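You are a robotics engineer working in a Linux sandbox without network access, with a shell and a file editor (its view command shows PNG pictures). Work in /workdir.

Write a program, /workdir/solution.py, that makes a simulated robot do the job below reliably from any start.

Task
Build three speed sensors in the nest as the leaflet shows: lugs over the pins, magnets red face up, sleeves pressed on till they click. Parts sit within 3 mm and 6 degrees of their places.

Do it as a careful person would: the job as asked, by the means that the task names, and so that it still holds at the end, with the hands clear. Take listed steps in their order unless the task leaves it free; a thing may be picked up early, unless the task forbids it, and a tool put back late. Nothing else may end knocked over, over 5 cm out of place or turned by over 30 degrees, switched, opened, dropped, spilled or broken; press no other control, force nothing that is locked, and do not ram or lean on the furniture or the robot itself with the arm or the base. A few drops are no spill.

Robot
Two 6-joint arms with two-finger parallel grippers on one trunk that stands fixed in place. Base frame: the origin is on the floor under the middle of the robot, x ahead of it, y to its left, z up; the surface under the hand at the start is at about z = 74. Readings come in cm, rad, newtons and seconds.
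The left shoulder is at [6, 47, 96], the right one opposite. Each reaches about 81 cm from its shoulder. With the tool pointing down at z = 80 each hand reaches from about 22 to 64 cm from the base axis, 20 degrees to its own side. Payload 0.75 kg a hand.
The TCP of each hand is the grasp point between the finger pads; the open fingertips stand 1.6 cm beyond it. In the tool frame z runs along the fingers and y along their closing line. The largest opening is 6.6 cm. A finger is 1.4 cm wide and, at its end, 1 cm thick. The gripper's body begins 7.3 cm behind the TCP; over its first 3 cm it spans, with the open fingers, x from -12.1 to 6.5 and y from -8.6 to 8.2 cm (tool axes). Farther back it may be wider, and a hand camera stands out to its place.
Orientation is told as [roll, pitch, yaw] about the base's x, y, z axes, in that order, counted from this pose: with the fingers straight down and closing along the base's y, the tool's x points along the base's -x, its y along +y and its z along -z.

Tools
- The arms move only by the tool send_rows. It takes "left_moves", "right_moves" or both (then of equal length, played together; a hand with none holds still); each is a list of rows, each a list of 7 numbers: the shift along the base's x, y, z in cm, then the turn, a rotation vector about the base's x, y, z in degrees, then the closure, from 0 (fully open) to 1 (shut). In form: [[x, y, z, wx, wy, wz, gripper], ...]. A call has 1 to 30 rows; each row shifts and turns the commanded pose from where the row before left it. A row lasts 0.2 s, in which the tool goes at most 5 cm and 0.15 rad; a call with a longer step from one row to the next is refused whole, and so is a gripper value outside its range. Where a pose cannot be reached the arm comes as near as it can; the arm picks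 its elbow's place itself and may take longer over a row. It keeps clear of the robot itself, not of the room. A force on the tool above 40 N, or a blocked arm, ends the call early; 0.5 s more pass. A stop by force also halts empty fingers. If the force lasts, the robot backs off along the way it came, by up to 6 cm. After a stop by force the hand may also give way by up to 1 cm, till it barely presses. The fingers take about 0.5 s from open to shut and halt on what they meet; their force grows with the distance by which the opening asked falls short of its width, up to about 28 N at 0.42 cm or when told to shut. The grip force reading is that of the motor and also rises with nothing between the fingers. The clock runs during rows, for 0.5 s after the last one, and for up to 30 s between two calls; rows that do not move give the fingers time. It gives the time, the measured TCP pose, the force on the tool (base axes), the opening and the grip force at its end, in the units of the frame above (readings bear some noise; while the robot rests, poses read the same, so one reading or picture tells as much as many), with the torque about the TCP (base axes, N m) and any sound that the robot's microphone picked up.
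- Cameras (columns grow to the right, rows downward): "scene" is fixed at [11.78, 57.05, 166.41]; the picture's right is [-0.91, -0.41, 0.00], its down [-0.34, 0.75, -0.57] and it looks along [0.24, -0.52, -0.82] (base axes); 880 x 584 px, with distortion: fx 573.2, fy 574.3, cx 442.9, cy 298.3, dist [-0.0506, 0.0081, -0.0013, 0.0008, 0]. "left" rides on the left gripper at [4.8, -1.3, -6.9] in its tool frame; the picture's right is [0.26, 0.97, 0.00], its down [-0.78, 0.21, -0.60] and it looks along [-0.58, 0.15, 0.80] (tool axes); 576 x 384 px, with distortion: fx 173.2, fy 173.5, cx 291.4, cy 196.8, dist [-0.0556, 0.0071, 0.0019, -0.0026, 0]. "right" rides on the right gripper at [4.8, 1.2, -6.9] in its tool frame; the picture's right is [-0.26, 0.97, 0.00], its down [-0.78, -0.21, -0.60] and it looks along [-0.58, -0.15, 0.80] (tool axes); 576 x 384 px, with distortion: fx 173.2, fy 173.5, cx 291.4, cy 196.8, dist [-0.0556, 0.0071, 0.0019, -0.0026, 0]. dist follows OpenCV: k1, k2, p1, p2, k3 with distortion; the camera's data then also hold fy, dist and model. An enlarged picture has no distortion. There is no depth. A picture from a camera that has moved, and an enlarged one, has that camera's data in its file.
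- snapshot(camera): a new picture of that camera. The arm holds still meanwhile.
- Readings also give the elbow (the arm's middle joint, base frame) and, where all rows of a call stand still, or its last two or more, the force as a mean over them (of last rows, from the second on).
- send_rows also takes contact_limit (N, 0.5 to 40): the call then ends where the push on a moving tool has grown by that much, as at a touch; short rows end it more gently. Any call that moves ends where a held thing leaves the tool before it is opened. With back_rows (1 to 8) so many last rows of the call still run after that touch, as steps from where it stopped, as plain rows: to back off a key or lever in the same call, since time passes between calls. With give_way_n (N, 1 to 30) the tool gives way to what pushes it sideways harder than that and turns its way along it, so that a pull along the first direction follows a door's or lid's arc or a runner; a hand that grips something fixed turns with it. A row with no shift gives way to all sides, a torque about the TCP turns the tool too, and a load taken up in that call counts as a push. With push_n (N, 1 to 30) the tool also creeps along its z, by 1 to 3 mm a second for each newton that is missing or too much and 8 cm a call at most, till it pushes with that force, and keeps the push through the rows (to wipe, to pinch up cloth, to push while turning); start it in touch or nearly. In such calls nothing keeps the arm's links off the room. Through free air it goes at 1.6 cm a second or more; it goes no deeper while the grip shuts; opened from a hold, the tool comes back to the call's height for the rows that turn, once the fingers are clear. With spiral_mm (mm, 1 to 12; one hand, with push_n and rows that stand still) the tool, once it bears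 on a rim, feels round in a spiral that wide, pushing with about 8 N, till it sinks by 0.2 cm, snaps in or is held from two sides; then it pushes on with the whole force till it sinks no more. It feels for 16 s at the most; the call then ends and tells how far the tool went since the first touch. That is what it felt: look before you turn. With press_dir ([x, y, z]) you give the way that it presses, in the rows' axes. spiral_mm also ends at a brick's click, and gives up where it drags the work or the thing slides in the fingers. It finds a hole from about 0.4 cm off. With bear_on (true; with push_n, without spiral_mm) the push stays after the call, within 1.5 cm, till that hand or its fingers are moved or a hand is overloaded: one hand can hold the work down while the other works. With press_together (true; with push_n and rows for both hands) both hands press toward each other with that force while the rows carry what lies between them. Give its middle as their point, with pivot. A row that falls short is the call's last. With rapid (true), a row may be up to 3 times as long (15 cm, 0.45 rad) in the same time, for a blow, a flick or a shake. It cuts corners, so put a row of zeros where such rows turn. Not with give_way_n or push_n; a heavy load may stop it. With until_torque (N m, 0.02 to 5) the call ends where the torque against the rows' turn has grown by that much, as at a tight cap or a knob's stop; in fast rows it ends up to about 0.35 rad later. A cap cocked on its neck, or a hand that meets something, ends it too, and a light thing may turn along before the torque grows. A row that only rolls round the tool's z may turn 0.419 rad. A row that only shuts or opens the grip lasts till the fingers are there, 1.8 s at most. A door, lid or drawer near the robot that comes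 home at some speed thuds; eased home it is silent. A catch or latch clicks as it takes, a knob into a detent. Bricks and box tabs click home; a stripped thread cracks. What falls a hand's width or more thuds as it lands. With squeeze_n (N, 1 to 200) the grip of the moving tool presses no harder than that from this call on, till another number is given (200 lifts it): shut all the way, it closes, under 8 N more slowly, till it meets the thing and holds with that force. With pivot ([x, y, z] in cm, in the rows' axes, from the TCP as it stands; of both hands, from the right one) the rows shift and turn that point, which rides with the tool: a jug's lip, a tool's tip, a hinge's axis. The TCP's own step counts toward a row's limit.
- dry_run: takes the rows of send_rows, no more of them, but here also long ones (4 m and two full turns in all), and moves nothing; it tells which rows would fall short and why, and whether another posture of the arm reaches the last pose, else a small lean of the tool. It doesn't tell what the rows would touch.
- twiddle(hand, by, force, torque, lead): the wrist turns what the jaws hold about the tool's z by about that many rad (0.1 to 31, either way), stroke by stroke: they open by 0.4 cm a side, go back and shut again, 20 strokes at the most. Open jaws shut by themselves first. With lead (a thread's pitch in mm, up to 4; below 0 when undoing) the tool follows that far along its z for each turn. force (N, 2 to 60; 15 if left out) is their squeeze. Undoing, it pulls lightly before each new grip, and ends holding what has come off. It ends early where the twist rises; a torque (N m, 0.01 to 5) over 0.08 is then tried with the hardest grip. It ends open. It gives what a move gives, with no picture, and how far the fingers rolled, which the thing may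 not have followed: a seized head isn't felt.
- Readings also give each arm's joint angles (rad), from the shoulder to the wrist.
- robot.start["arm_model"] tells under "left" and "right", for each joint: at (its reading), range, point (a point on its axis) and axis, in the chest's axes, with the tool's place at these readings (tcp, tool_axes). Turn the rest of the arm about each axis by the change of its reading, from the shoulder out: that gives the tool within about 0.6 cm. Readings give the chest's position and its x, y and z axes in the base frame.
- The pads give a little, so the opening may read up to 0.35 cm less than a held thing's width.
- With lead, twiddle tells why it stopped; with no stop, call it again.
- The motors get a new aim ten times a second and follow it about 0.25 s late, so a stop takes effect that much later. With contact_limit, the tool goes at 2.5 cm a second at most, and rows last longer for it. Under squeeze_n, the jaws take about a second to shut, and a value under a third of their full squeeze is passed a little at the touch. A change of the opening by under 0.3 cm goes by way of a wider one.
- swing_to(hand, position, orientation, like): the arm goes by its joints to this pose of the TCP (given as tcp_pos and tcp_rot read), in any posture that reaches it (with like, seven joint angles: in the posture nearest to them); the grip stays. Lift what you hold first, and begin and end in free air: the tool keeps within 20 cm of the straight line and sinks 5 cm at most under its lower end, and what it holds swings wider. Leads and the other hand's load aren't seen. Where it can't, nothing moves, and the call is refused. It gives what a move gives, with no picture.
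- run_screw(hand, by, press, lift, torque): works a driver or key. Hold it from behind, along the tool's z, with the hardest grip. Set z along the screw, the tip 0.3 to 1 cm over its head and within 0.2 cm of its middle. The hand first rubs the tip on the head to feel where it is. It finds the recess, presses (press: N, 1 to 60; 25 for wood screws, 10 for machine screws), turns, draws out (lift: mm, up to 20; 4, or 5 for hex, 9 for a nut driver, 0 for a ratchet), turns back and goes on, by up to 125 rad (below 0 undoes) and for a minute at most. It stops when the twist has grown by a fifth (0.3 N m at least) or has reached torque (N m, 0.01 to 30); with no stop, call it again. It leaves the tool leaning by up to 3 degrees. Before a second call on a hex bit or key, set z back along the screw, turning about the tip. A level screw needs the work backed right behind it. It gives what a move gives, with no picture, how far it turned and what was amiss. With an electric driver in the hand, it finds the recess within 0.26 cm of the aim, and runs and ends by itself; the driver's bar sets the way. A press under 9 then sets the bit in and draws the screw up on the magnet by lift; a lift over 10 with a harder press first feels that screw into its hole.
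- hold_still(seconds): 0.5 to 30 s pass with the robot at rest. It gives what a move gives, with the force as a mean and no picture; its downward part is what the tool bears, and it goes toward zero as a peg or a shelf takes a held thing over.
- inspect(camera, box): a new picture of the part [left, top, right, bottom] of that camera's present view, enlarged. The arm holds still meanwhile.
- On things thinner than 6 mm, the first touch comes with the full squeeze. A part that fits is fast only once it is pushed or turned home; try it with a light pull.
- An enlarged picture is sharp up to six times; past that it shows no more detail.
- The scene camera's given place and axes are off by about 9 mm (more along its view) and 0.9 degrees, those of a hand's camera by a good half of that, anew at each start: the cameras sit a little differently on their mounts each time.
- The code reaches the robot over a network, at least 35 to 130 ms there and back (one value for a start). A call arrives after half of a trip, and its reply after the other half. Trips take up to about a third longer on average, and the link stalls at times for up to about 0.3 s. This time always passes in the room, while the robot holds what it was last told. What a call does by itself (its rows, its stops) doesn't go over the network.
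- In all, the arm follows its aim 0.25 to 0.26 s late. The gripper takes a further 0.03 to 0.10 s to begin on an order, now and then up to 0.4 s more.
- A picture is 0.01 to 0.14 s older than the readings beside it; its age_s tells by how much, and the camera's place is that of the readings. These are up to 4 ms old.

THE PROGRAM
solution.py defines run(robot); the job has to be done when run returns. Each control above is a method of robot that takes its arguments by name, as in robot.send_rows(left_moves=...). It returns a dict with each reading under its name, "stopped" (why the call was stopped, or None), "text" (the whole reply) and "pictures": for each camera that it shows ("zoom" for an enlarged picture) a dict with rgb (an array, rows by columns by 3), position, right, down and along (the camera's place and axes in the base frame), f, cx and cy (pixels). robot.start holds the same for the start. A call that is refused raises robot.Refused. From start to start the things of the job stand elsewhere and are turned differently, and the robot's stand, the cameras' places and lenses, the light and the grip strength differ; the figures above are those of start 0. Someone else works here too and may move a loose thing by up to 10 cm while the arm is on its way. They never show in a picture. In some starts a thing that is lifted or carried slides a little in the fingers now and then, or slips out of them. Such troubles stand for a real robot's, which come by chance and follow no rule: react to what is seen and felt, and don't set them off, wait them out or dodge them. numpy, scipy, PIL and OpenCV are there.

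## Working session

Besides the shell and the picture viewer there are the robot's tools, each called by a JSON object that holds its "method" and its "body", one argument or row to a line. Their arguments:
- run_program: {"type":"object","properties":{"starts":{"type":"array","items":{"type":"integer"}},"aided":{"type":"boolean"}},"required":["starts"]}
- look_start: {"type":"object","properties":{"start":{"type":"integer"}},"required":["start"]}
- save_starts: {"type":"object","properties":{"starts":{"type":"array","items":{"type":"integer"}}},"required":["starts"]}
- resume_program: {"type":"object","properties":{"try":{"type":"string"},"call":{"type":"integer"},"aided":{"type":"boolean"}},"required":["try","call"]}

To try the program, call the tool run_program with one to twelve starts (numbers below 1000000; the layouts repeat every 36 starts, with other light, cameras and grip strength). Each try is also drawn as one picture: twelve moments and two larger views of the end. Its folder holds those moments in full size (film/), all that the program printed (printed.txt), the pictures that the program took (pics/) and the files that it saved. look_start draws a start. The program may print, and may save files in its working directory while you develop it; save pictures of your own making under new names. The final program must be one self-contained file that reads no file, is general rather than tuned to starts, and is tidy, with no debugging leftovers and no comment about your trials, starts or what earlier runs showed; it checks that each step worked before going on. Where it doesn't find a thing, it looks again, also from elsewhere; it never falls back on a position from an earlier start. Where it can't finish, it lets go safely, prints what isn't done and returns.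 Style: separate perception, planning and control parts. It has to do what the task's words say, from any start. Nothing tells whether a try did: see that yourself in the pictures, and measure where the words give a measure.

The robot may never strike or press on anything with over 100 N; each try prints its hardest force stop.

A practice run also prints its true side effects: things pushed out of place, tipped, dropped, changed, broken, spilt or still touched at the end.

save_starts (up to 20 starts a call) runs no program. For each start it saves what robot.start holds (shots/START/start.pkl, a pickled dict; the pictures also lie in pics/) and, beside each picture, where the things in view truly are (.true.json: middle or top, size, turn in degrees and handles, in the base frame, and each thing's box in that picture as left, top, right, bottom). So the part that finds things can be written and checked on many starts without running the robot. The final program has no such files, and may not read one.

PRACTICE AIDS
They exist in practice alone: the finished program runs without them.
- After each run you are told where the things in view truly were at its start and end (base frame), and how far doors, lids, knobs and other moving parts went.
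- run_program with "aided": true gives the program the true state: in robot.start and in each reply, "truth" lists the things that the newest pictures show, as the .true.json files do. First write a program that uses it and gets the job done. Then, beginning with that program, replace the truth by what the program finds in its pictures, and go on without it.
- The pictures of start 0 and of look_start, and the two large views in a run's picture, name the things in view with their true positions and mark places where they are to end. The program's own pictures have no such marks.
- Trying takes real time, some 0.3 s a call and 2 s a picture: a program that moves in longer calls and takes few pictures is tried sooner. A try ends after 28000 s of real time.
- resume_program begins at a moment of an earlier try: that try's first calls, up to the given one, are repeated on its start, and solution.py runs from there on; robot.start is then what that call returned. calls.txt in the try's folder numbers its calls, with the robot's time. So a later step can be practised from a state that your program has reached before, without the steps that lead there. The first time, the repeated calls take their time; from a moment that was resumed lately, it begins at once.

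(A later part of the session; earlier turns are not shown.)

```bash
cd /workdir && sed -n 301,600p src/i_job.py
```

```text
        if arm and arm.grip is not None:
            part, index, held = self.carried
            arm.rise()
            stop = self.detour(part, index).postponed().best_stop(arm, held, arm.grip + GRIP_ROOM)
            self.put_down(arm, part.kind, held, stop[0] if stop else part.T)
        elif arm:
            if not arm.opening:
                arm.open(arm.width + GRIP_ROOM)
            arm.rise()

    def advance(self):
        """Checks a station that has been worked on, or else takes the next part one step on."""
        if self.unchecked:
            index = min(self.unchecked)
            self.review(index)
            return self.unchecked.remove(index)
        kind = self.bench.next_kind()
        if kind in self.bench.lacking():
            self.scout.search(kind, self.last_seen)
        if not self.bench.parts(kind):
            raise GiveUp(f"a {kind.name} is nowhere to be seen")
        early = self.hemmed_in() if kind is HEAD else None
        self.move(*(self.clearance(early) if early else self.choose(kind)))

    def review(self, index):
        """Presses home a station's top part if it stands proud, and strikes off what is not in its place."""
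        stack, presses = self.bench.built[index], 0
        while stack:
            T, lift = self.scout.gauge(index) or (None, np.inf)
            if lift < self.SEATED and (stack[-1] is not SLEEVE or index in self.snapped or presses):
                return
            if presses < 2 and lift < stack[-1].mouth - stack[-1].seat - 0.4:
                presses += 1
                self.press(index, lift, T[:3, 2])
                continue
            kind, self.last_seen = stack.pop(), self.bench.station(index)[:3, 3]
            print(f"Sensor {index + 1}: the {kind.name} is not in its place.")
            if T is not None:
                return self.bench.add(Thing(kind.solid, T, kind))

    def choose(self, kind):
        """The next part, its station and its journey."""
        bench = self.bench
        parts, stations = bench.parts(kind), bench.waiting(kind)
        journeys = {index: self.journey(kind, index, bench.terrain(index)) for index in stations}
        costs = {}
        for part in parts:
            terrain = bench.terrain(part)
            for index in stations:
                costs[part, index] = min(journeys[index].best_grasp(terrain, terrain.settled(part)).cost, 12)
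        count = min(len(parts), len(stations))
        pairings = [list(zip(some, places)) for some in itertools.combinations(parts, count)
                    for places in itertools.permutations(stations, count)]
        part, index = min(min(pairings, key=lambda pairs: sum(map(costs.get, pairs))), key=costs.get)
        if costs[part, index] < 5:
            return part, index, journeys[index]
        journey = self.detour(part, index)
        obstacle = self.obstacle(part, journey)
        return self.clearance(obstacle) if obstacle else (part, index, journey)

    def journey(self, kind, index, terrain, stopovers=()):
        stops = [*seats(kind, self.bench.station(index), terrain), *stopovers]
        return Journey(self.arms, kind, stops, self.bench.failed_grasps)

    def detour(self, part, index):
        """A part's journey with the choice of rests on the table."""
        bench, outlook = self.bench, self.bench.outlook(part)
        journey = self.journey(part.kind, index, bench.terrain(part, index), rests(part, bench.spots(outlook), outlook))
        return journey if part.kind is bench.next_kind() else journey.postponed()

    def clearance(self, part):
        """The part, a station and a journey for getting that part out of its present place."""
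        index = min(self.bench.waiting(part.kind), key=lambda k: norm(self.bench.station(k)[:3, 3] - part.middle))
        return part, index, self.detour(part, index)

    def hemmed_in(self):
        """A part that is much easier to grip now than it will be when its turn comes, if there is one."""
        bench = self.bench
        for part in bench.loose:
            if part.kind is not HEAD and norm(part.middle - bench.nest.T[:3, 3]) < 24:
                gone = [other for other in bench.loose if KINDS.index(other.kind) < KINDS.index(part.kind)]
                later = grip_cost(self.arms, bench.outlook(part, *gone), part)
                if later > 6 and grip_cost(self.arms, bench.terrain(part), part) < later - 2:
                    return part
        return None

    def obstacle(self, part, journey):
        """A loose part that can be gripped and keeps the fingers from the given one, if there is one."""
        bench = self.bench

        def cost(*without):
            terrain = bench.terrain(part, *without)
            return journey.best_grasp(terrain, terrain.settled(part)).cost

        if np.isinf(cost()):
            for other in sorted(bench.loose, key=lambda other: norm(other.middle - part.middle))[1:5]:
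                if bench.waiting(other.kind) and cost(other) + grip_cost(self.arms, bench.terrain(other), other) < np.inf:
                    return other
        return None

    def move(self, part, index, journey):
        """Takes a part one step on: into its seat, or to a rest from which that can be reached."""
        try:
            arm, held = self.pick(part, index, journey)
            for aside in (0, 0, 1, 2, 3):
                opening = arm.grip + GRIP_ROOM
                stop = journey.best_stop(arm, held, opening) or self.detour(part, index).best_stop(arm, held, opening)
                T, is_seat = stop or (part.T, False)
                if not is_seat:
                    return self.put_down(arm, part.kind, held, T)
                T = shifted(T, 0.08 * bool(aside) * direction(aside * 120 * DEG))
                if self.insert(arm, part.kind, held, T, index):
                    return
                held = self.carried[2]
            self.unchecked.add(index)
            raise Setback(f"the {part.kind.name} does not go in")
        except Lost:
            self.last_seen = self.scout.active.tool[:3, 3]
            near = norm((self.last_seen - self.bench.station(index)[:3, 3])[:2]) < 3.5
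            if near and part.kind is self.bench.next_kind() and index in self.bench.waiting(part.kind):
                self.enter(part.kind, index)
            raise

    def enter(self, kind, index):
        """Notes that a part may now be in its seat."""
        self.bench.built[index].append(kind)
        self.unchecked.add(index)

    def confirm(self, part, views):
        fit = track(views, part, 1.0, (0.5, 0.5, 0.15, 0.03, 0.03, 0.2))
        if fit.merit < 0.33:
            self.bench.loose.remove(part)
            raise Setback(f"a {part.kind.name} is not where it was seen")
        part.T = righted(part.kind, fit.T)

    def pick(self, part, index, journey):
        """Grips and lifts a part; gives the arm and the part's pose in the tool's frame."""
        bench, self.last_seen = self.bench, part.middle
        terrain = bench.terrain(part)
        grasp = journey.best_grasp(terrain, terrain.settled(part))
        if not np.isfinite(grasp.cost):
            bench.loose.remove(part)
            raise Setback(f"no grip on a {part.kind.name} leads to its place")
        arm = grasp.arm
        self.scout.bring(arm, peek(arm, terrain, part.T @ grasp.tool, part))
        views = [arm.view(part.middle, 4.5)]
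        self.confirm(part, views)
        bench.recheck(views[0], part)
        terrain = bench.terrain(part)
        grasp = journey.best_grasp(terrain, terrain.settled(part), grasp)
        if not np.isfinite(grasp.cost):
            raise Setback("there is no room for the fingers")
        arm.open(grasp.diameter + GRIP_ROOM)
        self.scout.bring(arm, hover_over(arm, part.T @ grasp.tool))
        arm.glide(shifted(part.T @ grasp.tool, 3.4 * UP))
        self.confirm(part, views + [arm.view(part.middle, part.solid.radius + 0.8)])
        bench.failed_grasps.append(terrain.settled(part) @ grasp.tool)
        if arm.line_up(bench.failed_grasps[-1], 0.15) > 0.35:
            raise Setback(f"the fingers do not get to the {part.kind.name}")
        arm.close()
        bench.loose.remove(part)
        if not -0.5 < arm.width - grasp.diameter < 0.45:
            arm.open(max(arm.width + 0.6, grasp.diameter + GRIP_ROOM))
            raise Setback(f"the fingers did not close on the {part.kind.name}")
        bench.failed_grasps.pop()
        arm.grip = arm.width
        self.carry(arm, part, index, inv(arm.tool) @ part.T)
        if part.kind.round and part.middle[2] > NEST_TOP + 1.3:
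            arm.pull_free()
        arm.rise()
        return arm, self.in_hand(arm)

    def carry(self, arm, part, index, held):
        self.carried, arm.load = (part, index, held), apply(held, part.solid.creases[::5, :3])

    def in_hand(self, arm):
        """Where the carried part now sits in the tool's frame, as the hand's camera sees it."""
        part, index, held = self.carried
        view = arm.view(apply(arm.tool @ held, part.solid.middle), part.solid.radius + 0.4, of_load=True)
        fit = fit_held(view, part.kind, view.T @ inv(arm.mount), held, arm.width)
        if fit:
            self.carry(arm, part, index, arm.mount @ inv(view.T) @ fit.T)
        return self.carried[2]

    def let_go(self, arm):
        arm.bear(0)
        arm.open(arm.width + GRIP_ROOM)

    def put_down(self, arm, kind, held, T):
        self.scout.bring(arm, hover_over(arm, T @ inv(held)))
        held = self.in_hand(arm)
        tool = T @ inv(held)
        arm.line_up(shifted(tool, 0.35 * UP), 0.5)
        arm.lower(shifted(tool, -0.4 * UP), clear=0.6, patience=0.4)
        self.bench.add(Thing(kind.solid, arm.tool @ held, kind))
        self.let_go(arm)

    def find_station(self, arm, index, tool):
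        """Takes a hand over a station, turned as in `tool`, and finds the pose of the station's
        pocket or, once that is in, of its head."""
        bench = self.bench
        station, stack, terrain = bench.station(index), bench.built[index], bench.terrain()
        self.scout.bring(arm, peek(arm, terrain, tool, Thing(HEAD.solid, station)), terrain)
        view = arm.view(apply(station, [-0.8, 0, 1.2 if stack else 0]), 3.6 if stack else 5.0)
        if stack:
            fit = fit_station(view, station, stack)
        else:
            fit = track([view], bench.nest, 0.8, (0.5, 0.5, 0.15, 0.004, 0.004, 0.02))
        if fit.merit < 0.3:
            self.unchecked.add(index)
            raise Setback(f"sensor {index + 1} does not look as it should")
        return fit.T if stack else fit.T @ pose(None, POCKETS[index] * EY)

    def insert(self, arm, kind, planned, seat, index):
        """Lowers the carried part into its seat and lets go; tells whether it went in."""
        on_station, mouth = inv(self.bench.station(index)) @ seat, kind.mouth - kind.seat
        station = self.find_station(arm, index, seat @ inv(planned))
        held = self.in_hand(arm)
        if angle(held[:3, 2], planned[:3, 2]) > 4 * DEG:
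            return False
        tool = station @ on_station @ inv(held)
        front = apply(held, kind.solid.middle[2] * UP) - kind.solid.half[2] * tool[2, :3]
        if arm.line_up(shifted(tool, (mouth + 0.25) * UP), 0.12, front) > 0.25:
            return False
        arm.snapped = False
        arm.ease_in(tool, mouth, front, lambda: angle(self.in_hand(arm)[:3, 2], held[:3, 2]) < 5 * DEG)
        now = self.in_hand(arm) if arm.offset(tool, front)[2] > self.SEATED else held
        *aside, lift = apply(arm.tool @ now - tool @ held, kind.solid.middle)
        cocked = lift > 0.3 and angle(now[:3, 2], held[:3, 2]) > 8 * DEG
        if (cocked or norm(aside) > 0.4 or lift > mouth - 0.5) and abs(arm.width - arm.grip) < 0.4:
            if kind.round and lift < mouth - 0.2:
                arm.pull_free()
            arm.rise()
            return False
        self.enter(kind, index)
        if kind is SLEEVE:
            self.snap(arm, index, 8)
        self.let_go(arm)
        return True

    def snap(self, arm, index, force):
        arm.push_till_snap(force)
        if arm.snapped:
            self.snapped.add(index)

    def press(self, index, lift, axis):
        """Pushes the top part of a station home with the fingertips."""
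        bench = self.bench
        kind, station = bench.built[index][-1], bench.station(index)
        height, opening = kind.face
        point = apply(station, (kind.seat + height) * UP)
        arm, tool = best_press(self.arms, bench.terrain(index), point, opening, axis)
        self.scout.bring(arm, hover_over(arm, tool))
        arm.open(opening)
        tool = self.find_station(arm, index, tool) @ inv(station) @ tool
        arm.line_up(shifted(tool, (lift + 0.5) * UP), 0.15)
        arm.snapped = False
        arm.ease_in(tool, lift + 0.2, FINGERTIP)
        if kind is SLEEVE:
            self.snap(arm, index, 24)
        arm.rise()


def run(robot):
    job = Job(robot)
    try:
        job.prepare()
        job.build()
        job.check()
    except GiveUp as reason:
        print("Not finished:", reason)
    job.finish()
```

```bash
cd /workdir && cat src/h_control.py
```

```text
# ======================================================================================
# CONTROL: one arm with its gripper and its camera
# ======================================================================================

class Setback(Exception):
    """A step went wrong in a way that calls for a new look and a new try."""


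class Lost(Setback):
    """The part has left the fingers."""


class Arm:
    """An arm, steered by its joints. Each joint sags below its aim and follows it only beyond a
    dead band, so the aim is kept that far in the lead. The robot takes only changes of the aim;
    where the aim itself lies is learnt from where the arm comes to rest."""
    FRICTION = np.array([[3, 6, 4.5, 3, 4, 4], [0, 8.8, 4.5, 1, 1, 0]]) / 1000     # unloaded, and per load
    SAG = np.array([0, 15, 6, 8.5, 6, 5]) / 1000
    STIFFNESS = np.array([43, 265, 227, 10, 37, 10.4]) * 100      # N cm per rad
    SQUEEZE, STEP = 25, 0.45

    def __init__(self, robot, side):
        self.robot, self.side, self.shoulder = robot, side, SHOULDERS[side]
        self.calibration = Calibration(self.shoulder)
        self.opening, self.snapped = FULL_OPENING, False
        self.grip = self.load = None        # the width of what is held, and points on it in the tool's frame
        self.note(robot.start)
        self.aim, self.lead = self.slack_aim(self.q), np.zeros(6)
        self.lens = {key: value for key, value in robot.start["pictures"][side].items() if key != "rgb"}
        self.frame = np.array(robot.start["pictures"][side]["rgb"].shape[1::-1])
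        self.mount = self.stated_mount = inv(forward(self.shoulder, self.q)) @ self.stated_pose(self.lens)
        self.gains = np.ones(3, np.float32)

    def note(self, reply):
        axes = Rotation.from_euler("xyz", reply[self.side + "_tcp_rot"]).as_matrix() @ DOWN
        self.q = inverse(self.shoulder, pose(axes, reply[self.side + "_tcp_pos"]))
        self.width, self.reply = reply[self.side + "_width"], reply

    @property
    def tool(self):
        return self.calibration.tool(self.q)

    # ---- camera

    @staticmethod
    def stated_pose(picture):
        u, _, v = np.linalg.svd(np.array([picture[axis] for axis in ("right", "down", "along")]).T)
        return pose(u @ v, picture["position"])

    def enlarge(self, point, half):
        """An enlarged picture that shows `half` cm above and below a point in the tool's frame."""
        local = apply(inv(self.mount), point)
        slopes = local[:2] / max(local[2], 1)
        centre = slopes * (1 + self.lens["dist"][0] * min(slopes @ slopes, 3)) * self.lens["f"]
        size = np.clip(half / norm(local) * self.lens["f"] / self.frame[1], 1 / 12, 0.49) * self.frame
        centre = np.clip(centre + [self.lens["cx"], self.lens["cy"]], size, self.frame - size)
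        box = [float(edge) for edge in (*(centre - size), *(centre + size))]
        picture = self.robot.inspect(camera=self.side, box=box)["pictures"]["zoom"]
        self.q = inverse(self.shoulder, self.stated_pose(picture) @ inv(self.stated_mount))
        return dict(picture, rgb=picture["rgb"] * self.gains)

    def view(self, point, half, of_load=False):
        picture = self.enlarge(apply(inv(self.tool), point), half)
        hulls = hand_hulls(self.width, None if of_load else self.load, self.mount, 0.05)
        view = View(picture, self.tool @ self.mount, hulls, point)
        view.q = self.q
        return view

    # ---- motion

    def play(self, aims):
        """Sends joint aims as rows. Raises a Setback if they are cut short."""
        for first in range(0, len(aims), 30):
            batch = np.vstack([self.aim, aims[first:first + 30]])
            poses = forward(self.shoulder, batch)
            rows = [[*step[:3], *step[3:] / DEG, 1 - self.opening / FULL_OPENING]
                    for step in difference(poses[1:], poses[:-1])]
            self.note(self.robot.send_rows(**{self.side + "_moves": np.array(rows).tolist()}, squeeze_n=self.SQUEEZE))
            stopped, text = self.reply["stopped"], self.reply["text"]
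            self.aim = self.q if stopped else self.slack_aim(self.q) if "out of reach" in text else batch[-1]
            self.snapped |= "snap" in text or "click" in text
            if self.grip is not None and (self.width < 0.25 or "left the tool" in text):
                self.grip = self.load = None
                raise Lost("the part has slipped out of the fingers")
            if stopped or "out of reach" in text:
                raise Setback(f"the {self.side} arm was stopped: {stopped or 'out of reach'}")

    def slack_aim(self, q):
        """The aim at which the motors just hold the arm at q."""
        return q - self.SAG * joint_loads(self.shoulder, q)

    def follow(self, path, pace):
        """Moves through free air along a dense path of joint readings, at most `pace` cm a row."""
        poses = forward(self.shoulder, path)
        steps = difference(poses[1:], poses[:-1])
        lengths = np.maximum(np.linalg.norm(steps[:, :3], axis=1), 36 * np.linalg.norm(steps[:, 3:], axis=1))
        along = np.r_[0, np.cumsum(lengths + 1e-9)]
        speeds = np.ones(int(along[-1] / pace) + 3)
        speeds[[0, -1]], speeds[-2] = 0.35, 0.7
        start, aims, lead = self.q, [], self.aim - self.slack_aim(self.q)
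        for mark in np.cumsum(speeds) / speeds.sum() * along[-1]:
            q = np.array([np.interp(mark, along, column) for column in path.T])
            band = self.FRICTION[0] + self.FRICTION[1] * np.abs(joint_loads(self.shoulder, q))
            lead = np.clip(lead + 8 * (q - start), -band, band)
            aims, start = aims + [self.slack_aim(q) + lead], q
        self.play(self.eased(aims + aims[-1:]))
        self.aim = self.aim + 0.5 * np.clip(self.q - path[-1], -0.04, 0.04)
        self.lead = self.aim - self.q

    def eased(self, aims):
        """Aims, with more of them put in wherever a row would be too long."""
        rows = [self.aim]
        for aim in aims:
            step = difference(*forward(self.shoulder, np.array([aim, rows[-1]])))
            rows += list(np.linspace(rows[-1], aim, int(max(norm(step[:3]) / 4.2, norm(step[3:]) / 0.125)) + 2)[1:])
        return np.array(rows[1:])

    def travel(self, path):
        """Follows a planned route of true joint angles."""
        readings = path - self.calibration.errors(path - self.calibration.offsets)
        goal = self.calibration.joints(forward(self.shoulder, path[-1]))
        share = np.linspace(0, 1, len(path))[:, None]
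        readings += (1 - share) * (self.q - readings[0]) + share * (goal - readings[-1])
        self.follow(readings, 3.0 if self.grip is None else 2.2)

    def glide(self, *goals):
        """Moves the tool in straight lines from pose to pose."""
        poses = np.array([nudged(start, share * difference(goal, start))
                          for start, goal in zip((self.tool, *goals), goals) for share in np.linspace(0, 1, 12)[1:]])
        self.follow(np.vstack([self.q, self.calibration.joints(poses)]), 1.2)

    def rise(self):
        """Goes straight up till the hand and its load are clear of all parts."""
        hover = hover_over(self, self.tool)
        if hover[2, 3] > self.tool[2, 3] + 1:
            self.glide(hover)

    def offset(self, goal, point):
        """The place of a point that rides with the tool, counted from where it is in a tool pose."""
        return apply(self.tool, point) - apply(goal, point)

    def descent(self, q, point, nod):
        """Joint rates that take a point down by 1 cm, and those that shift it with the elbow at rest.
        The arm only runs true while all its pitch joints turn; for that the tool may have to `nod`."""
        slopes = self.calibration.slopes(q, point)
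        others, down = np.linalg.pinv(slopes * [1, 1, 0, 1, 1, 1]), np.r_[-UP, 0, 0, 0]
        bend = np.linalg.lstsq(slopes, down, 1e-3)[0][2]
        if nod:
            bend = max(bend, 0.008 / np.sin(max(q[2] + ARM_BEND - np.pi / 2, 0.3) / 2))
        return others @ (down - bend * slopes[:, 2]) + bend * np.eye(6)[2], others[:, :3]

    def sink(self, drop, miss, point):
        """One step down that also takes out some of a sideways miss, if one is given. No joint turns
        back through its dead band but the waist, which gets a kick and is then left slack."""
        waist, outward = self.q[0], direction(self.q[0])
        rates, shifts = self.descent(self.q, point, miss.any())
        way = drop * rates - shifts @ (miss * [1, 1, 0] - 0.45 * (miss @ outward) * outward)
        need = way[0] * (abs(way[0]) > 0.0006)
        aims = self.aim + np.outer([0.7, 1], way * (way * rates > 0))
        aims[:, 0] = waist + np.array([np.sign(need) * self.FRICTION[0, 0] + 1.6 * need, need])
        self.play(self.eased(aims))
        self.aim[0] += 0.4 * (self.q[0] - waist - need)

    def lower(self, goal, point=FINGERTIP, clear=0.0, patience=1.0):
        """Sinks to a tool pose, or till it lags by `patience`; tells how far short of it the hand is.
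        It steers `point` while that is more than `clear` above its goal, and then leaves it to be guided."""
        lag, offset = 0.0, self.offset(goal, point)
        for _ in range(30):
            if offset[2] < 0.1 or lag > patience:
                break
            drop = offset[2] / np.ceil(offset[2] / min(self.STEP, 1.2 * patience))
            self.sink(drop, np.clip(offset, -0.3, 0.3) * (offset[2] > clear), point)
            height, offset = offset[2], self.offset(goal, point)
            lag = max(lag + drop - (height - offset[2]), 0)
            if lag < 0.08:
                self.lead = self.aim - self.q
        return offset[2]

    def line_up(self, goal, tolerance, point=FINGERTIP):
        """Comes down to a tool pose from straight above, anew if it ends beside it; tells how far off it is."""
        q, run_up = self.calibration.joints(goal), 4 * self.STEP
        nod = self.calibration.slopes(q, point)[3:] @ self.descent(q, point, True)[0]
        far, near = (turned(goal, -height * nod, apply(goal, point)) for height in (2 * run_up, run_up))
        for attempt in range(4):
            top = max(self.offset(goal, point)[2], 2 * run_up)
            self.glide(*(shifted(T, height * UP) for T, height in ((far, top), (far, 2 * run_up), (near, run_up))))
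            short = self.lower(goal, point)
            miss = norm(self.offset(goal, point)[:2]) if short < 0.3 else short
            if miss < tolerance or attempt and short >= 0.3:
                break
        return miss

    def bear(self, force):
        """Lets the fingertips push straight down with a force (N)."""
        aim = self.q + self.lead - force * self.calibration.slopes(self.q, FINGERTIP)[2] / self.STIFFNESS
        self.play(self.eased(np.linspace(self.aim, aim, int(np.abs(aim - self.aim).max() / 0.015) + 2)[1:]))

    def wiggle(self, twist):
        """Works the hand to and fro about the vertical through its fingertips."""
        turn = twist * np.linalg.pinv(self.calibration.slopes(self.q, FINGERTIP), 1e-3)[:, 5]
        self.play(self.eased(self.aim + np.outer((1, 0, -1, 0) * 2, turn)))

    def pull_free(self):
        """Draws a held part up a little, and twists it loose from whatever it is wedged on."""
        self.glide(shifted(self.tool, 0.4 * UP))
        self.wiggle(7 * DEG)

    def ease_in(self, goal, mouth, point, is_square=lambda: True):
        """Lowers a held part, whose guide begins `mouth` above its goal. Where it catches it is
        wiggled under a light push, unless it has missed the guide or no longer sits square."""
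        for _ in range(4):
            short = self.lower(shifted(goal, -0.15 * UP), point, mouth, 0.33) - 0.15
            if short < 0.1 or norm(self.offset(goal, point)[:2]) > (0.12 if short > mouth - 0.3 else 0.45):
                return
            self.bear(3.2)
            self.wiggle(4 * DEG)
            if not is_square() or self.offset(goal, point)[2] > short - 0.15:
                return

    def push_till_snap(self, limit):
        """Pushes down harder and harder, till there is a snap or the force (N) is at its limit."""
        for force in np.arange(4, limit + 1, 4):
            if not self.snapped:
                self.bear(force)

    # ---- gripper

    def open(self, opening):
        self.grip = self.load = None
        if abs(opening - self.opening) > 0.05:
            self.opening = min(opening, FULL_OPENING)
            self.play(np.array([self.aim] * 2))

    def close(self):
        self.opening = 0.0
        self.play(np.array([self.aim] * 3))
```

```bash
cd /workdir && cat src/f_perception.py
```

```text
# ======================================================================================
# PERCEPTION: the robot's own errors, the fixtures and the parts
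# ======================================================================================

@dataclass(eq=False)
class Thing:
    """Something that stands on the bench; parts have a kind."""
    solid: Solid
    T: np.ndarray
    kind: Kind = None

    @property
    def middle(self):
        return apply(self.T, self.solid.middle)


def white_balance(rgb):
    """Gains that give the table, the background of this picture, its usual blue."""
    logs = np.log(np.asarray(rgb, float)[::4, ::4].reshape(-1, 3) + 8)
    logs = logs[logs.max(1) > np.percentile(logs.max(1), 70) - 0.5]
    blueness = logs[:, 2] - logs[:, 0]
    table = logs[(blueness >= np.percentile(blueness, 50)) & (blueness <= np.percentile(blueness, 85))]
    cast = np.median(table - table[:, 1:2], 0) - [-0.22, 0, 0.16]
    return np.exp(-np.clip(cast, -0.15, 0.15)).astype(np.float32)


def fit_mount(picture, opening, mount):
    """The camera's true place on the hand, from a picture of the fingers; None if in doubt."""
    poses = [shifted(inv(mount), dz * UP) for dz in np.arange(-1.2, 1.3, 0.3)]
    view, fingers = View(picture, np.eye(4)), fingers_solid(opening)
    fits = [hunt([view], fingers, [T], 1.2, 0.1, 1, (1.0, 0.012)) for T in poses]
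    best = max(fits, key=lambda fit: fit.edges)
    best = refine([view], fingers, best.T, (6, 4, 3, 2), (1.0, 0.012))
    return inv(best.T) if best.edges > 0.8 else None


def fit_nest(view, guess, radius):
    """The nest in one picture, near a guess; None if in doubt."""
    turns, lifts = grid(np.arange(-9, 10, 3) * DEG, (-1.5, 0, 1.5)) if radius > 3 else (np.zeros(1), np.zeros(1))
    poses = pose(spin(2, turns) @ guess[:3, :3], guess[:3, 3] + lifts[:, None] * UP)
    fit = hunt([view], NEST, poses, radius, 0.4, 3, (2, 0.1))
    return fit.T if fit.edges > 0.62 and fit.count > 170 else None


def fit_calibrations(sightings):
    """The calibrations and the level nest that best explain the sightings.

    sightings: for each side, a list of (joint readings, the nest in the tool's frame).
    """
    sides = [side for side in sightings if sightings[side]]
    data = [[np.array(column) for column in zip(*sightings[side])] for side in sides]
    first = forward(SHOULDERS[sides[0]], data[0][0][0]) @ data[0][1][0]

    def unpack(x):
        nest = pose(spin(2, 0.05 * x[2]), [*(first[:2, 3] + 5 * x[:2]), NEST_TOP])
        return nest, [Calibration(SHOULDERS[side], values)
                      for side, values in zip(sides, x[3:].reshape(len(sides), -1))]

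    def misfits(x):
        nest, calibrations = unpack(x)
        gaps = [difference(c.tool(q) @ seen, nest) for c, (q, seen) in zip(calibrations, data)]
        return np.r_[(np.vstack(gaps) / [0.07, 0.07, 0.07, 0.003, 0.003, 0.002]).ravel(), x]

    x = least_squares(misfits, np.zeros(3 + len(sides) * len(Calibration.USUAL)), max_nfev=5).x
    nest, calibrations = unpack(least_squares(misfits, x, loss="soft_l1", f_scale=2, max_nfev=5).x)
    return nest, dict(zip(sides, calibrations))


def fit_leaflet(views):
    """The leaflet, by its pale sheet and the blue table round its foot; None if in doubt."""
    x, y, turn = grid(np.arange(50, 82, 1.0), np.arange(-24, 25, 1.5), np.arange(-24, 25, 3) * DEG)
    poses = pose(spin(2, turn), np.c_[x, y, np.full(len(x), TABLE)]).astype(np.float32)
    score = np.zeros(len(poses))
    for view in views:
        small = cv2.resize(view.image, None, fx=0.25, fy=0.25, interpolation=cv2.INTER_AREA)
        shares = colour_shares(small, view.bright)
        paper = (shares["pale"] - shares["blue"]).astype(np.float32)
        for name, sign in (("pale", 1), ("blue", -1)):
            local = view.local(apply(poses, LEAFLET.marks[name][::2]))
            u = view.pixels(local)
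            shown = (u > 0).all(-1) & (u < view.size).all(-1) & (local[..., 2] > 1)
            score += sign * (sample(paper, (u - 1.5) / 4) * shown).sum(1)
    fit = refine(views, LEAFLET, poses[score.argmax()].astype(float), (24, 16, 10, 6, 4, 3),
                 (2, 2, 0.3, 0.005, 0.02, 0.08), 0.3)
    return levelled(fit.T, TABLE) if fit.colour > 0.7 and fit.count > 30 else None


class Mosaic:
    """Pictures of the table, laid side by side on one grid."""
    CELL, CORNER, SHAPE, SPAN = 0.4, np.array([-12.0, -96.0]), (290, 480), 60

    def __init__(self, views):
        self.views, self.tiles = views, []
        for view in views:
            middle = np.round((view.target[:2] - self.CORNER) / self.CELL).astype(int)
            middle = np.clip(middle, self.SPAN, np.array(self.SHAPE) - self.SPAN - 1)
            plane = pose(None, [*self.place(middle)[:2], TABLE + 0.6])
            window = tuple(slice(m - self.SPAN, m + self.SPAN + 1) for m in middle)
            self.tiles.append((Sheet(view, plane, [(self.SPAN - 0.5) * self.CELL] * 2, self.CELL), window))

    @classmethod
    def cells(cls, places):
        return tuple(np.round((places[..., :2] - cls.CORNER) / cls.CELL).astype(int).T)

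    @classmethod
    def place(cls, cell):
        xy = cls.CORNER + cls.CELL * np.asarray(cell)
        return np.concatenate([xy, np.full(xy.shape[:-1] + (1,), TABLE)], -1)

    @classmethod
    def places(cls):
        return cls.place(np.stack(np.indices(cls.SHAPE), -1))

    def merged(self, layer):
        """The greatest value, cell by cell, that `layer` gives for any sheet."""
        total = np.zeros(self.SHAPE, np.float32)
        for sheet, window in self.tiles:
            total[window] = np.maximum(total[window], layer(sheet) * sheet.valid)
        return total

    def mean(self, layer, size):
        return cv2.blur(layer, (round(size / self.CELL) | 1,) * 2)

    def outside(self, sheet, things, whole=True, margin=0.8):
        """1 where a sheet shows none of the things or, if not `whole`, none of their edges."""
        covered = np.zeros(sheet.valid.shape, np.uint8)
        for thing in things:
            points = apply(thing.T, thing.solid.creases[:, :3])
            if thing.kind is None:
                points = np.vstack([points - np.minimum(drop, points[:, 2:] - TABLE) * UP for drop in (0, 1, 2, 30)])
            cells = np.round(sheet.cells(points) + sheet.middle).astype(np.int32)
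            if whole:
                cv2.fillConvexPoly(covered, cv2.convexHull(cells[:, ::-1].copy()), 1)
            else:
                covered[tuple(cells[((cells >= 0) & (cells < len(covered))).all(1)].T)] = 1
        return 1 - cv2.dilate(covered, disc(round(margin / self.CELL))).astype(np.float32)

    def table(self):
        """1 on the table top."""
        bare = (self.merged(lambda sheet: sheet.colours["blue"]) > 0.6).astype(np.uint8)
        count, labels, stats, middles = cv2.connectedComponentsWithStats(cv2.erode(bare, disc(1)))
        pieces = [k for k in range(1, count) if stats[k, 4] > 300 and abs(self.place(middles[k][::-1])[1]) < 52]
        top = np.zeros(self.SHAPE, np.uint8)
        if pieces:
            cv2.fillConvexPoly(top, cv2.convexHull(cv2.findNonZero(np.isin(labels, pieces).astype(np.uint8))), 1)
        return top

    def boards(self, known):
        """The kit boards: pale plates that are none of the known things."""
        pale = self.merged(lambda sheet: sheet.colours["pale"] * self.outside(sheet, known)) * self.table()
        plates, found, spent = self.mean(pale, 15), {}, []
        while len(found) < len(BOARDS) and len(spent) < 4:
            share, place = self.peak(plates, spent, 14)
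            if share < 0.4:
                break
            spent.append(place)
            views = sorted(self.views, key=lambda view: norm(view.target - place))[:3]
            poses = pose(spin(2, np.arange(-28, 29, 4) * DEG), place)
            fits = {solid: hunt(views, solid, poses, 4, 0.4, 2, (2, 2, 0.2, 0.01, 0.01, 0.1), slack=0.15)
                    for solid in BOARDS if solid not in found}
            solid = max(fits, key=lambda s: fits[s].merit)
            if fits[solid].merit > 0.4:
                found[solid] = Thing(solid, levelled(fits[solid].T, TABLE))
        return list(found.values())

    def unseen(self):
        return 1 - self.merged(lambda sheet: 1)

    def hints(self, plates, solids, region):
        """How strongly each cell of a region hints at an unknown part, given the plates on which
        parts may lie and the other known things."""
        total = np.zeros(self.SHAPE, np.float32)
        for sheet, window in self.tiles:
            colours = sheet.colours
            odd = self.outside(sheet, plates, False, 1.2) * (2 * np.abs(sheet.field) + colours["dark"]) \
                + self.outside(sheet, plates) * (1 - colours["blue"]) \
                + 3 * (colours["red"] + colours["green"] + colours["copper"])
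            odd = (odd * self.outside(sheet, solids) * sheet.valid * region[window]).astype(np.float32)
            total[window] = np.maximum(total[window], self.mean(odd, 2.4) - self.mean(odd, 12))
        return total

    def peak(self, layer, spent, radius):
        """The highest value of a layer and its place, leaving out the surroundings of spent places."""
        layer = layer.copy()
        for place in spent:
            cell = np.round((place[:2] - self.CORNER) / self.CELL).astype(int)
            cv2.circle(layer, (int(cell[1]), int(cell[0])), round(radius / self.CELL), 0, -1)
        cell = np.unravel_index(layer.argmax(), self.SHAPE)
        return layer[cell], self.place(cell)


def attitudes(kind, upright):
    """Axes that a part may have: standing, or tilted and lying in every direction."""
    turns = np.arange(0, 360, 15) * DEG
    if upright:
        R = spin(2, turns[:1] if kind.round else turns)
        return R if kind.reversible or not kind.round else np.vstack([R, R @ spin(0, np.pi)])
    if not kind.round:
        turn, tilt, roll = grid(turns, np.array([25, 50, 75, 100]) * DEG, turns[::2])
    else:
        turn, tilt, roll = grid(turns, np.array([25, 55, 90]) * DEG, [0.0])
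    return spin(2, turn) @ spin(1, tilt) @ spin(2, roll)


def identify(views, place, floors, kinds):
    """The part that close pictures show near a place, standing on one of the floors; or None."""
    sheets = [Sheet(view, pose(None, [*place[:2], floors[0] + 0.8]), (2.5, 2.5), 0.15) for view in views]
    area = {name: min(sheet.colours[name].sum() for sheet in sheets[:2]) * 0.15 ** 2 for name in sheets[0].colours}
    hinted = {RING: area["green"] > 0.3, MAGNET: area["red"] + area["dark"] > 0.3, COIL: area["copper"] > 0.02 or area["pale"] > 0.5,
              HEAD: area["dark"] > 2, SLEEVE: True}
    best = (Fit(None), None)
    for upright in (True, False):
        for kind in (kind for kind in kinds if hinted[kind]):
            poses = [kind.solid.resting(R, place, floor) for R in attitudes(kind, upright)
                     for floor in (floors if upright else floors[:1])]
            fit = hunt(views, kind.solid, poses, 2.4, 0.18, 4 if upright else 8)
            best = max(best, (fit, kind), key=lambda pair: pair[0].merit)
        if best[0].merit > 0.55:
            break
    return best


def flipped(kind, T):
    return T @ pose(spin(0, np.pi), 2 * kind.solid.middle[2] * UP)


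def righted(kind, T):
    """A part's pose with its axis exactly vertical if it is nearly so, and pointing up if it may."""
    if kind.reversible and T[2, 2] < 0:
        T = flipped(kind, T)
    tilt = between(T[:3, 2], UP * np.sign(T[2, 2]))
    return turned(T, tilt, apply(T, kind.solid.middle)) if norm(tilt) < 4 * DEG else T


def track(views, thing, radius, spread):
    """The fit of a thing close to where it is thought to be."""
    if thing.solid.radius < 6:
        return hunt(views, thing.solid, [thing.T], radius, 0.1, 1, spread)
    wide = radius * views[0].scale(views[0].target)
    return refine(views, thing.solid, thing.T, [max(wide * share, 2) for share in (1, 0.6, 0.35, 0.2, 0.1, 0)], spread)


def fit_held(view, kind, tool, held, opening):
    """The fit of a part between the fingers, or None; it may have slid, or turned about the line of the grip."""
    T, grip, axes = tool @ held, apply(tool, FINGERTIP), view.T[:3, :3]

    def worth(fit):
        gripped = kind.solid.distance(apply(inv(fit.T) @ tool, pad_points(opening))).min(1).max() < 0.2
        return gripped * fit.edges * (0.8 + 0.2 * fit.colour)

    fit = hunt([view], kind.solid, [T], 0.3, 0.07, 1, (0.3, 0.05), axes)
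    if worth(fit) < 0.6:
        poses = [shifted(turned(T, tool[:3, 1] * a * DEG, grip), tool[:3, 2] * d)
                 for a in (0, -10, 10, -22, 22, -38, 38, -60, 60, -85, 85) for d in (-0.3, 0, 0.4)]
        moved = hunt([view], kind.solid, poses, 0.7, 0.09, 10, (0.4, 0.15), axes, worth=worth)
        fit = moved if worth(moved) > worth(fit) + 0.05 else fit
    if kind.round:
        fit.T = pose(rot(between(T[:3, 2], fit.T[:3, 2])) @ T[:3, :3], fit.T[:3, 3])
    return fit if worth(fit) > 0.33 else None


def fit_station(view, station, stack):
    """The fit of the head in a station, behind the parts that have been put on it."""
    solid = functools.reduce(lambda both, kind: both.behind(kind.solid, kind.seat), stack[1:], HEAD.solid)
    return track([view], Thing(solid, station), 0.8, (0.5, 0.5, 0.15, 0.004, 0.004, 0.05))


def fit_top(view, head, stack):
    """The fit of the top part of a stack, at any height on the head's axis, or else cocked on it."""
    *below, top = stack

    def hidden(height):
        return functools.reduce(lambda both, kind: both.behind(kind.solid, kind.seat - height), below, top.solid)

    fits = [refine([view], hidden(z), head @ pose(None, z * UP), (5, 3, 2), (0.03, 0.03, 0.2, 0.03, 0.03, 0.01))
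            for z in np.arange(top.seat, top.mouth + 0.3, 0.25)]
    best = max(fits, key=lambda fit: fit.merit)
    if best.merit < 0.55:
        height = top.mouth - 0.35
        poses = [head @ pose(rot(tilt * DEG * direction(way)), height * UP)
                 for tilt in (10, 20, 32) for way in np.arange(0, 360, 30) * DEG]
        cocked = hunt([view], hidden(height), poses, 0.7, 0.1, 6, (0.4, 0.15), view.T[:3, :3])
        best = cocked if cocked.merit > best.merit + 0.1 else best
    return best
```

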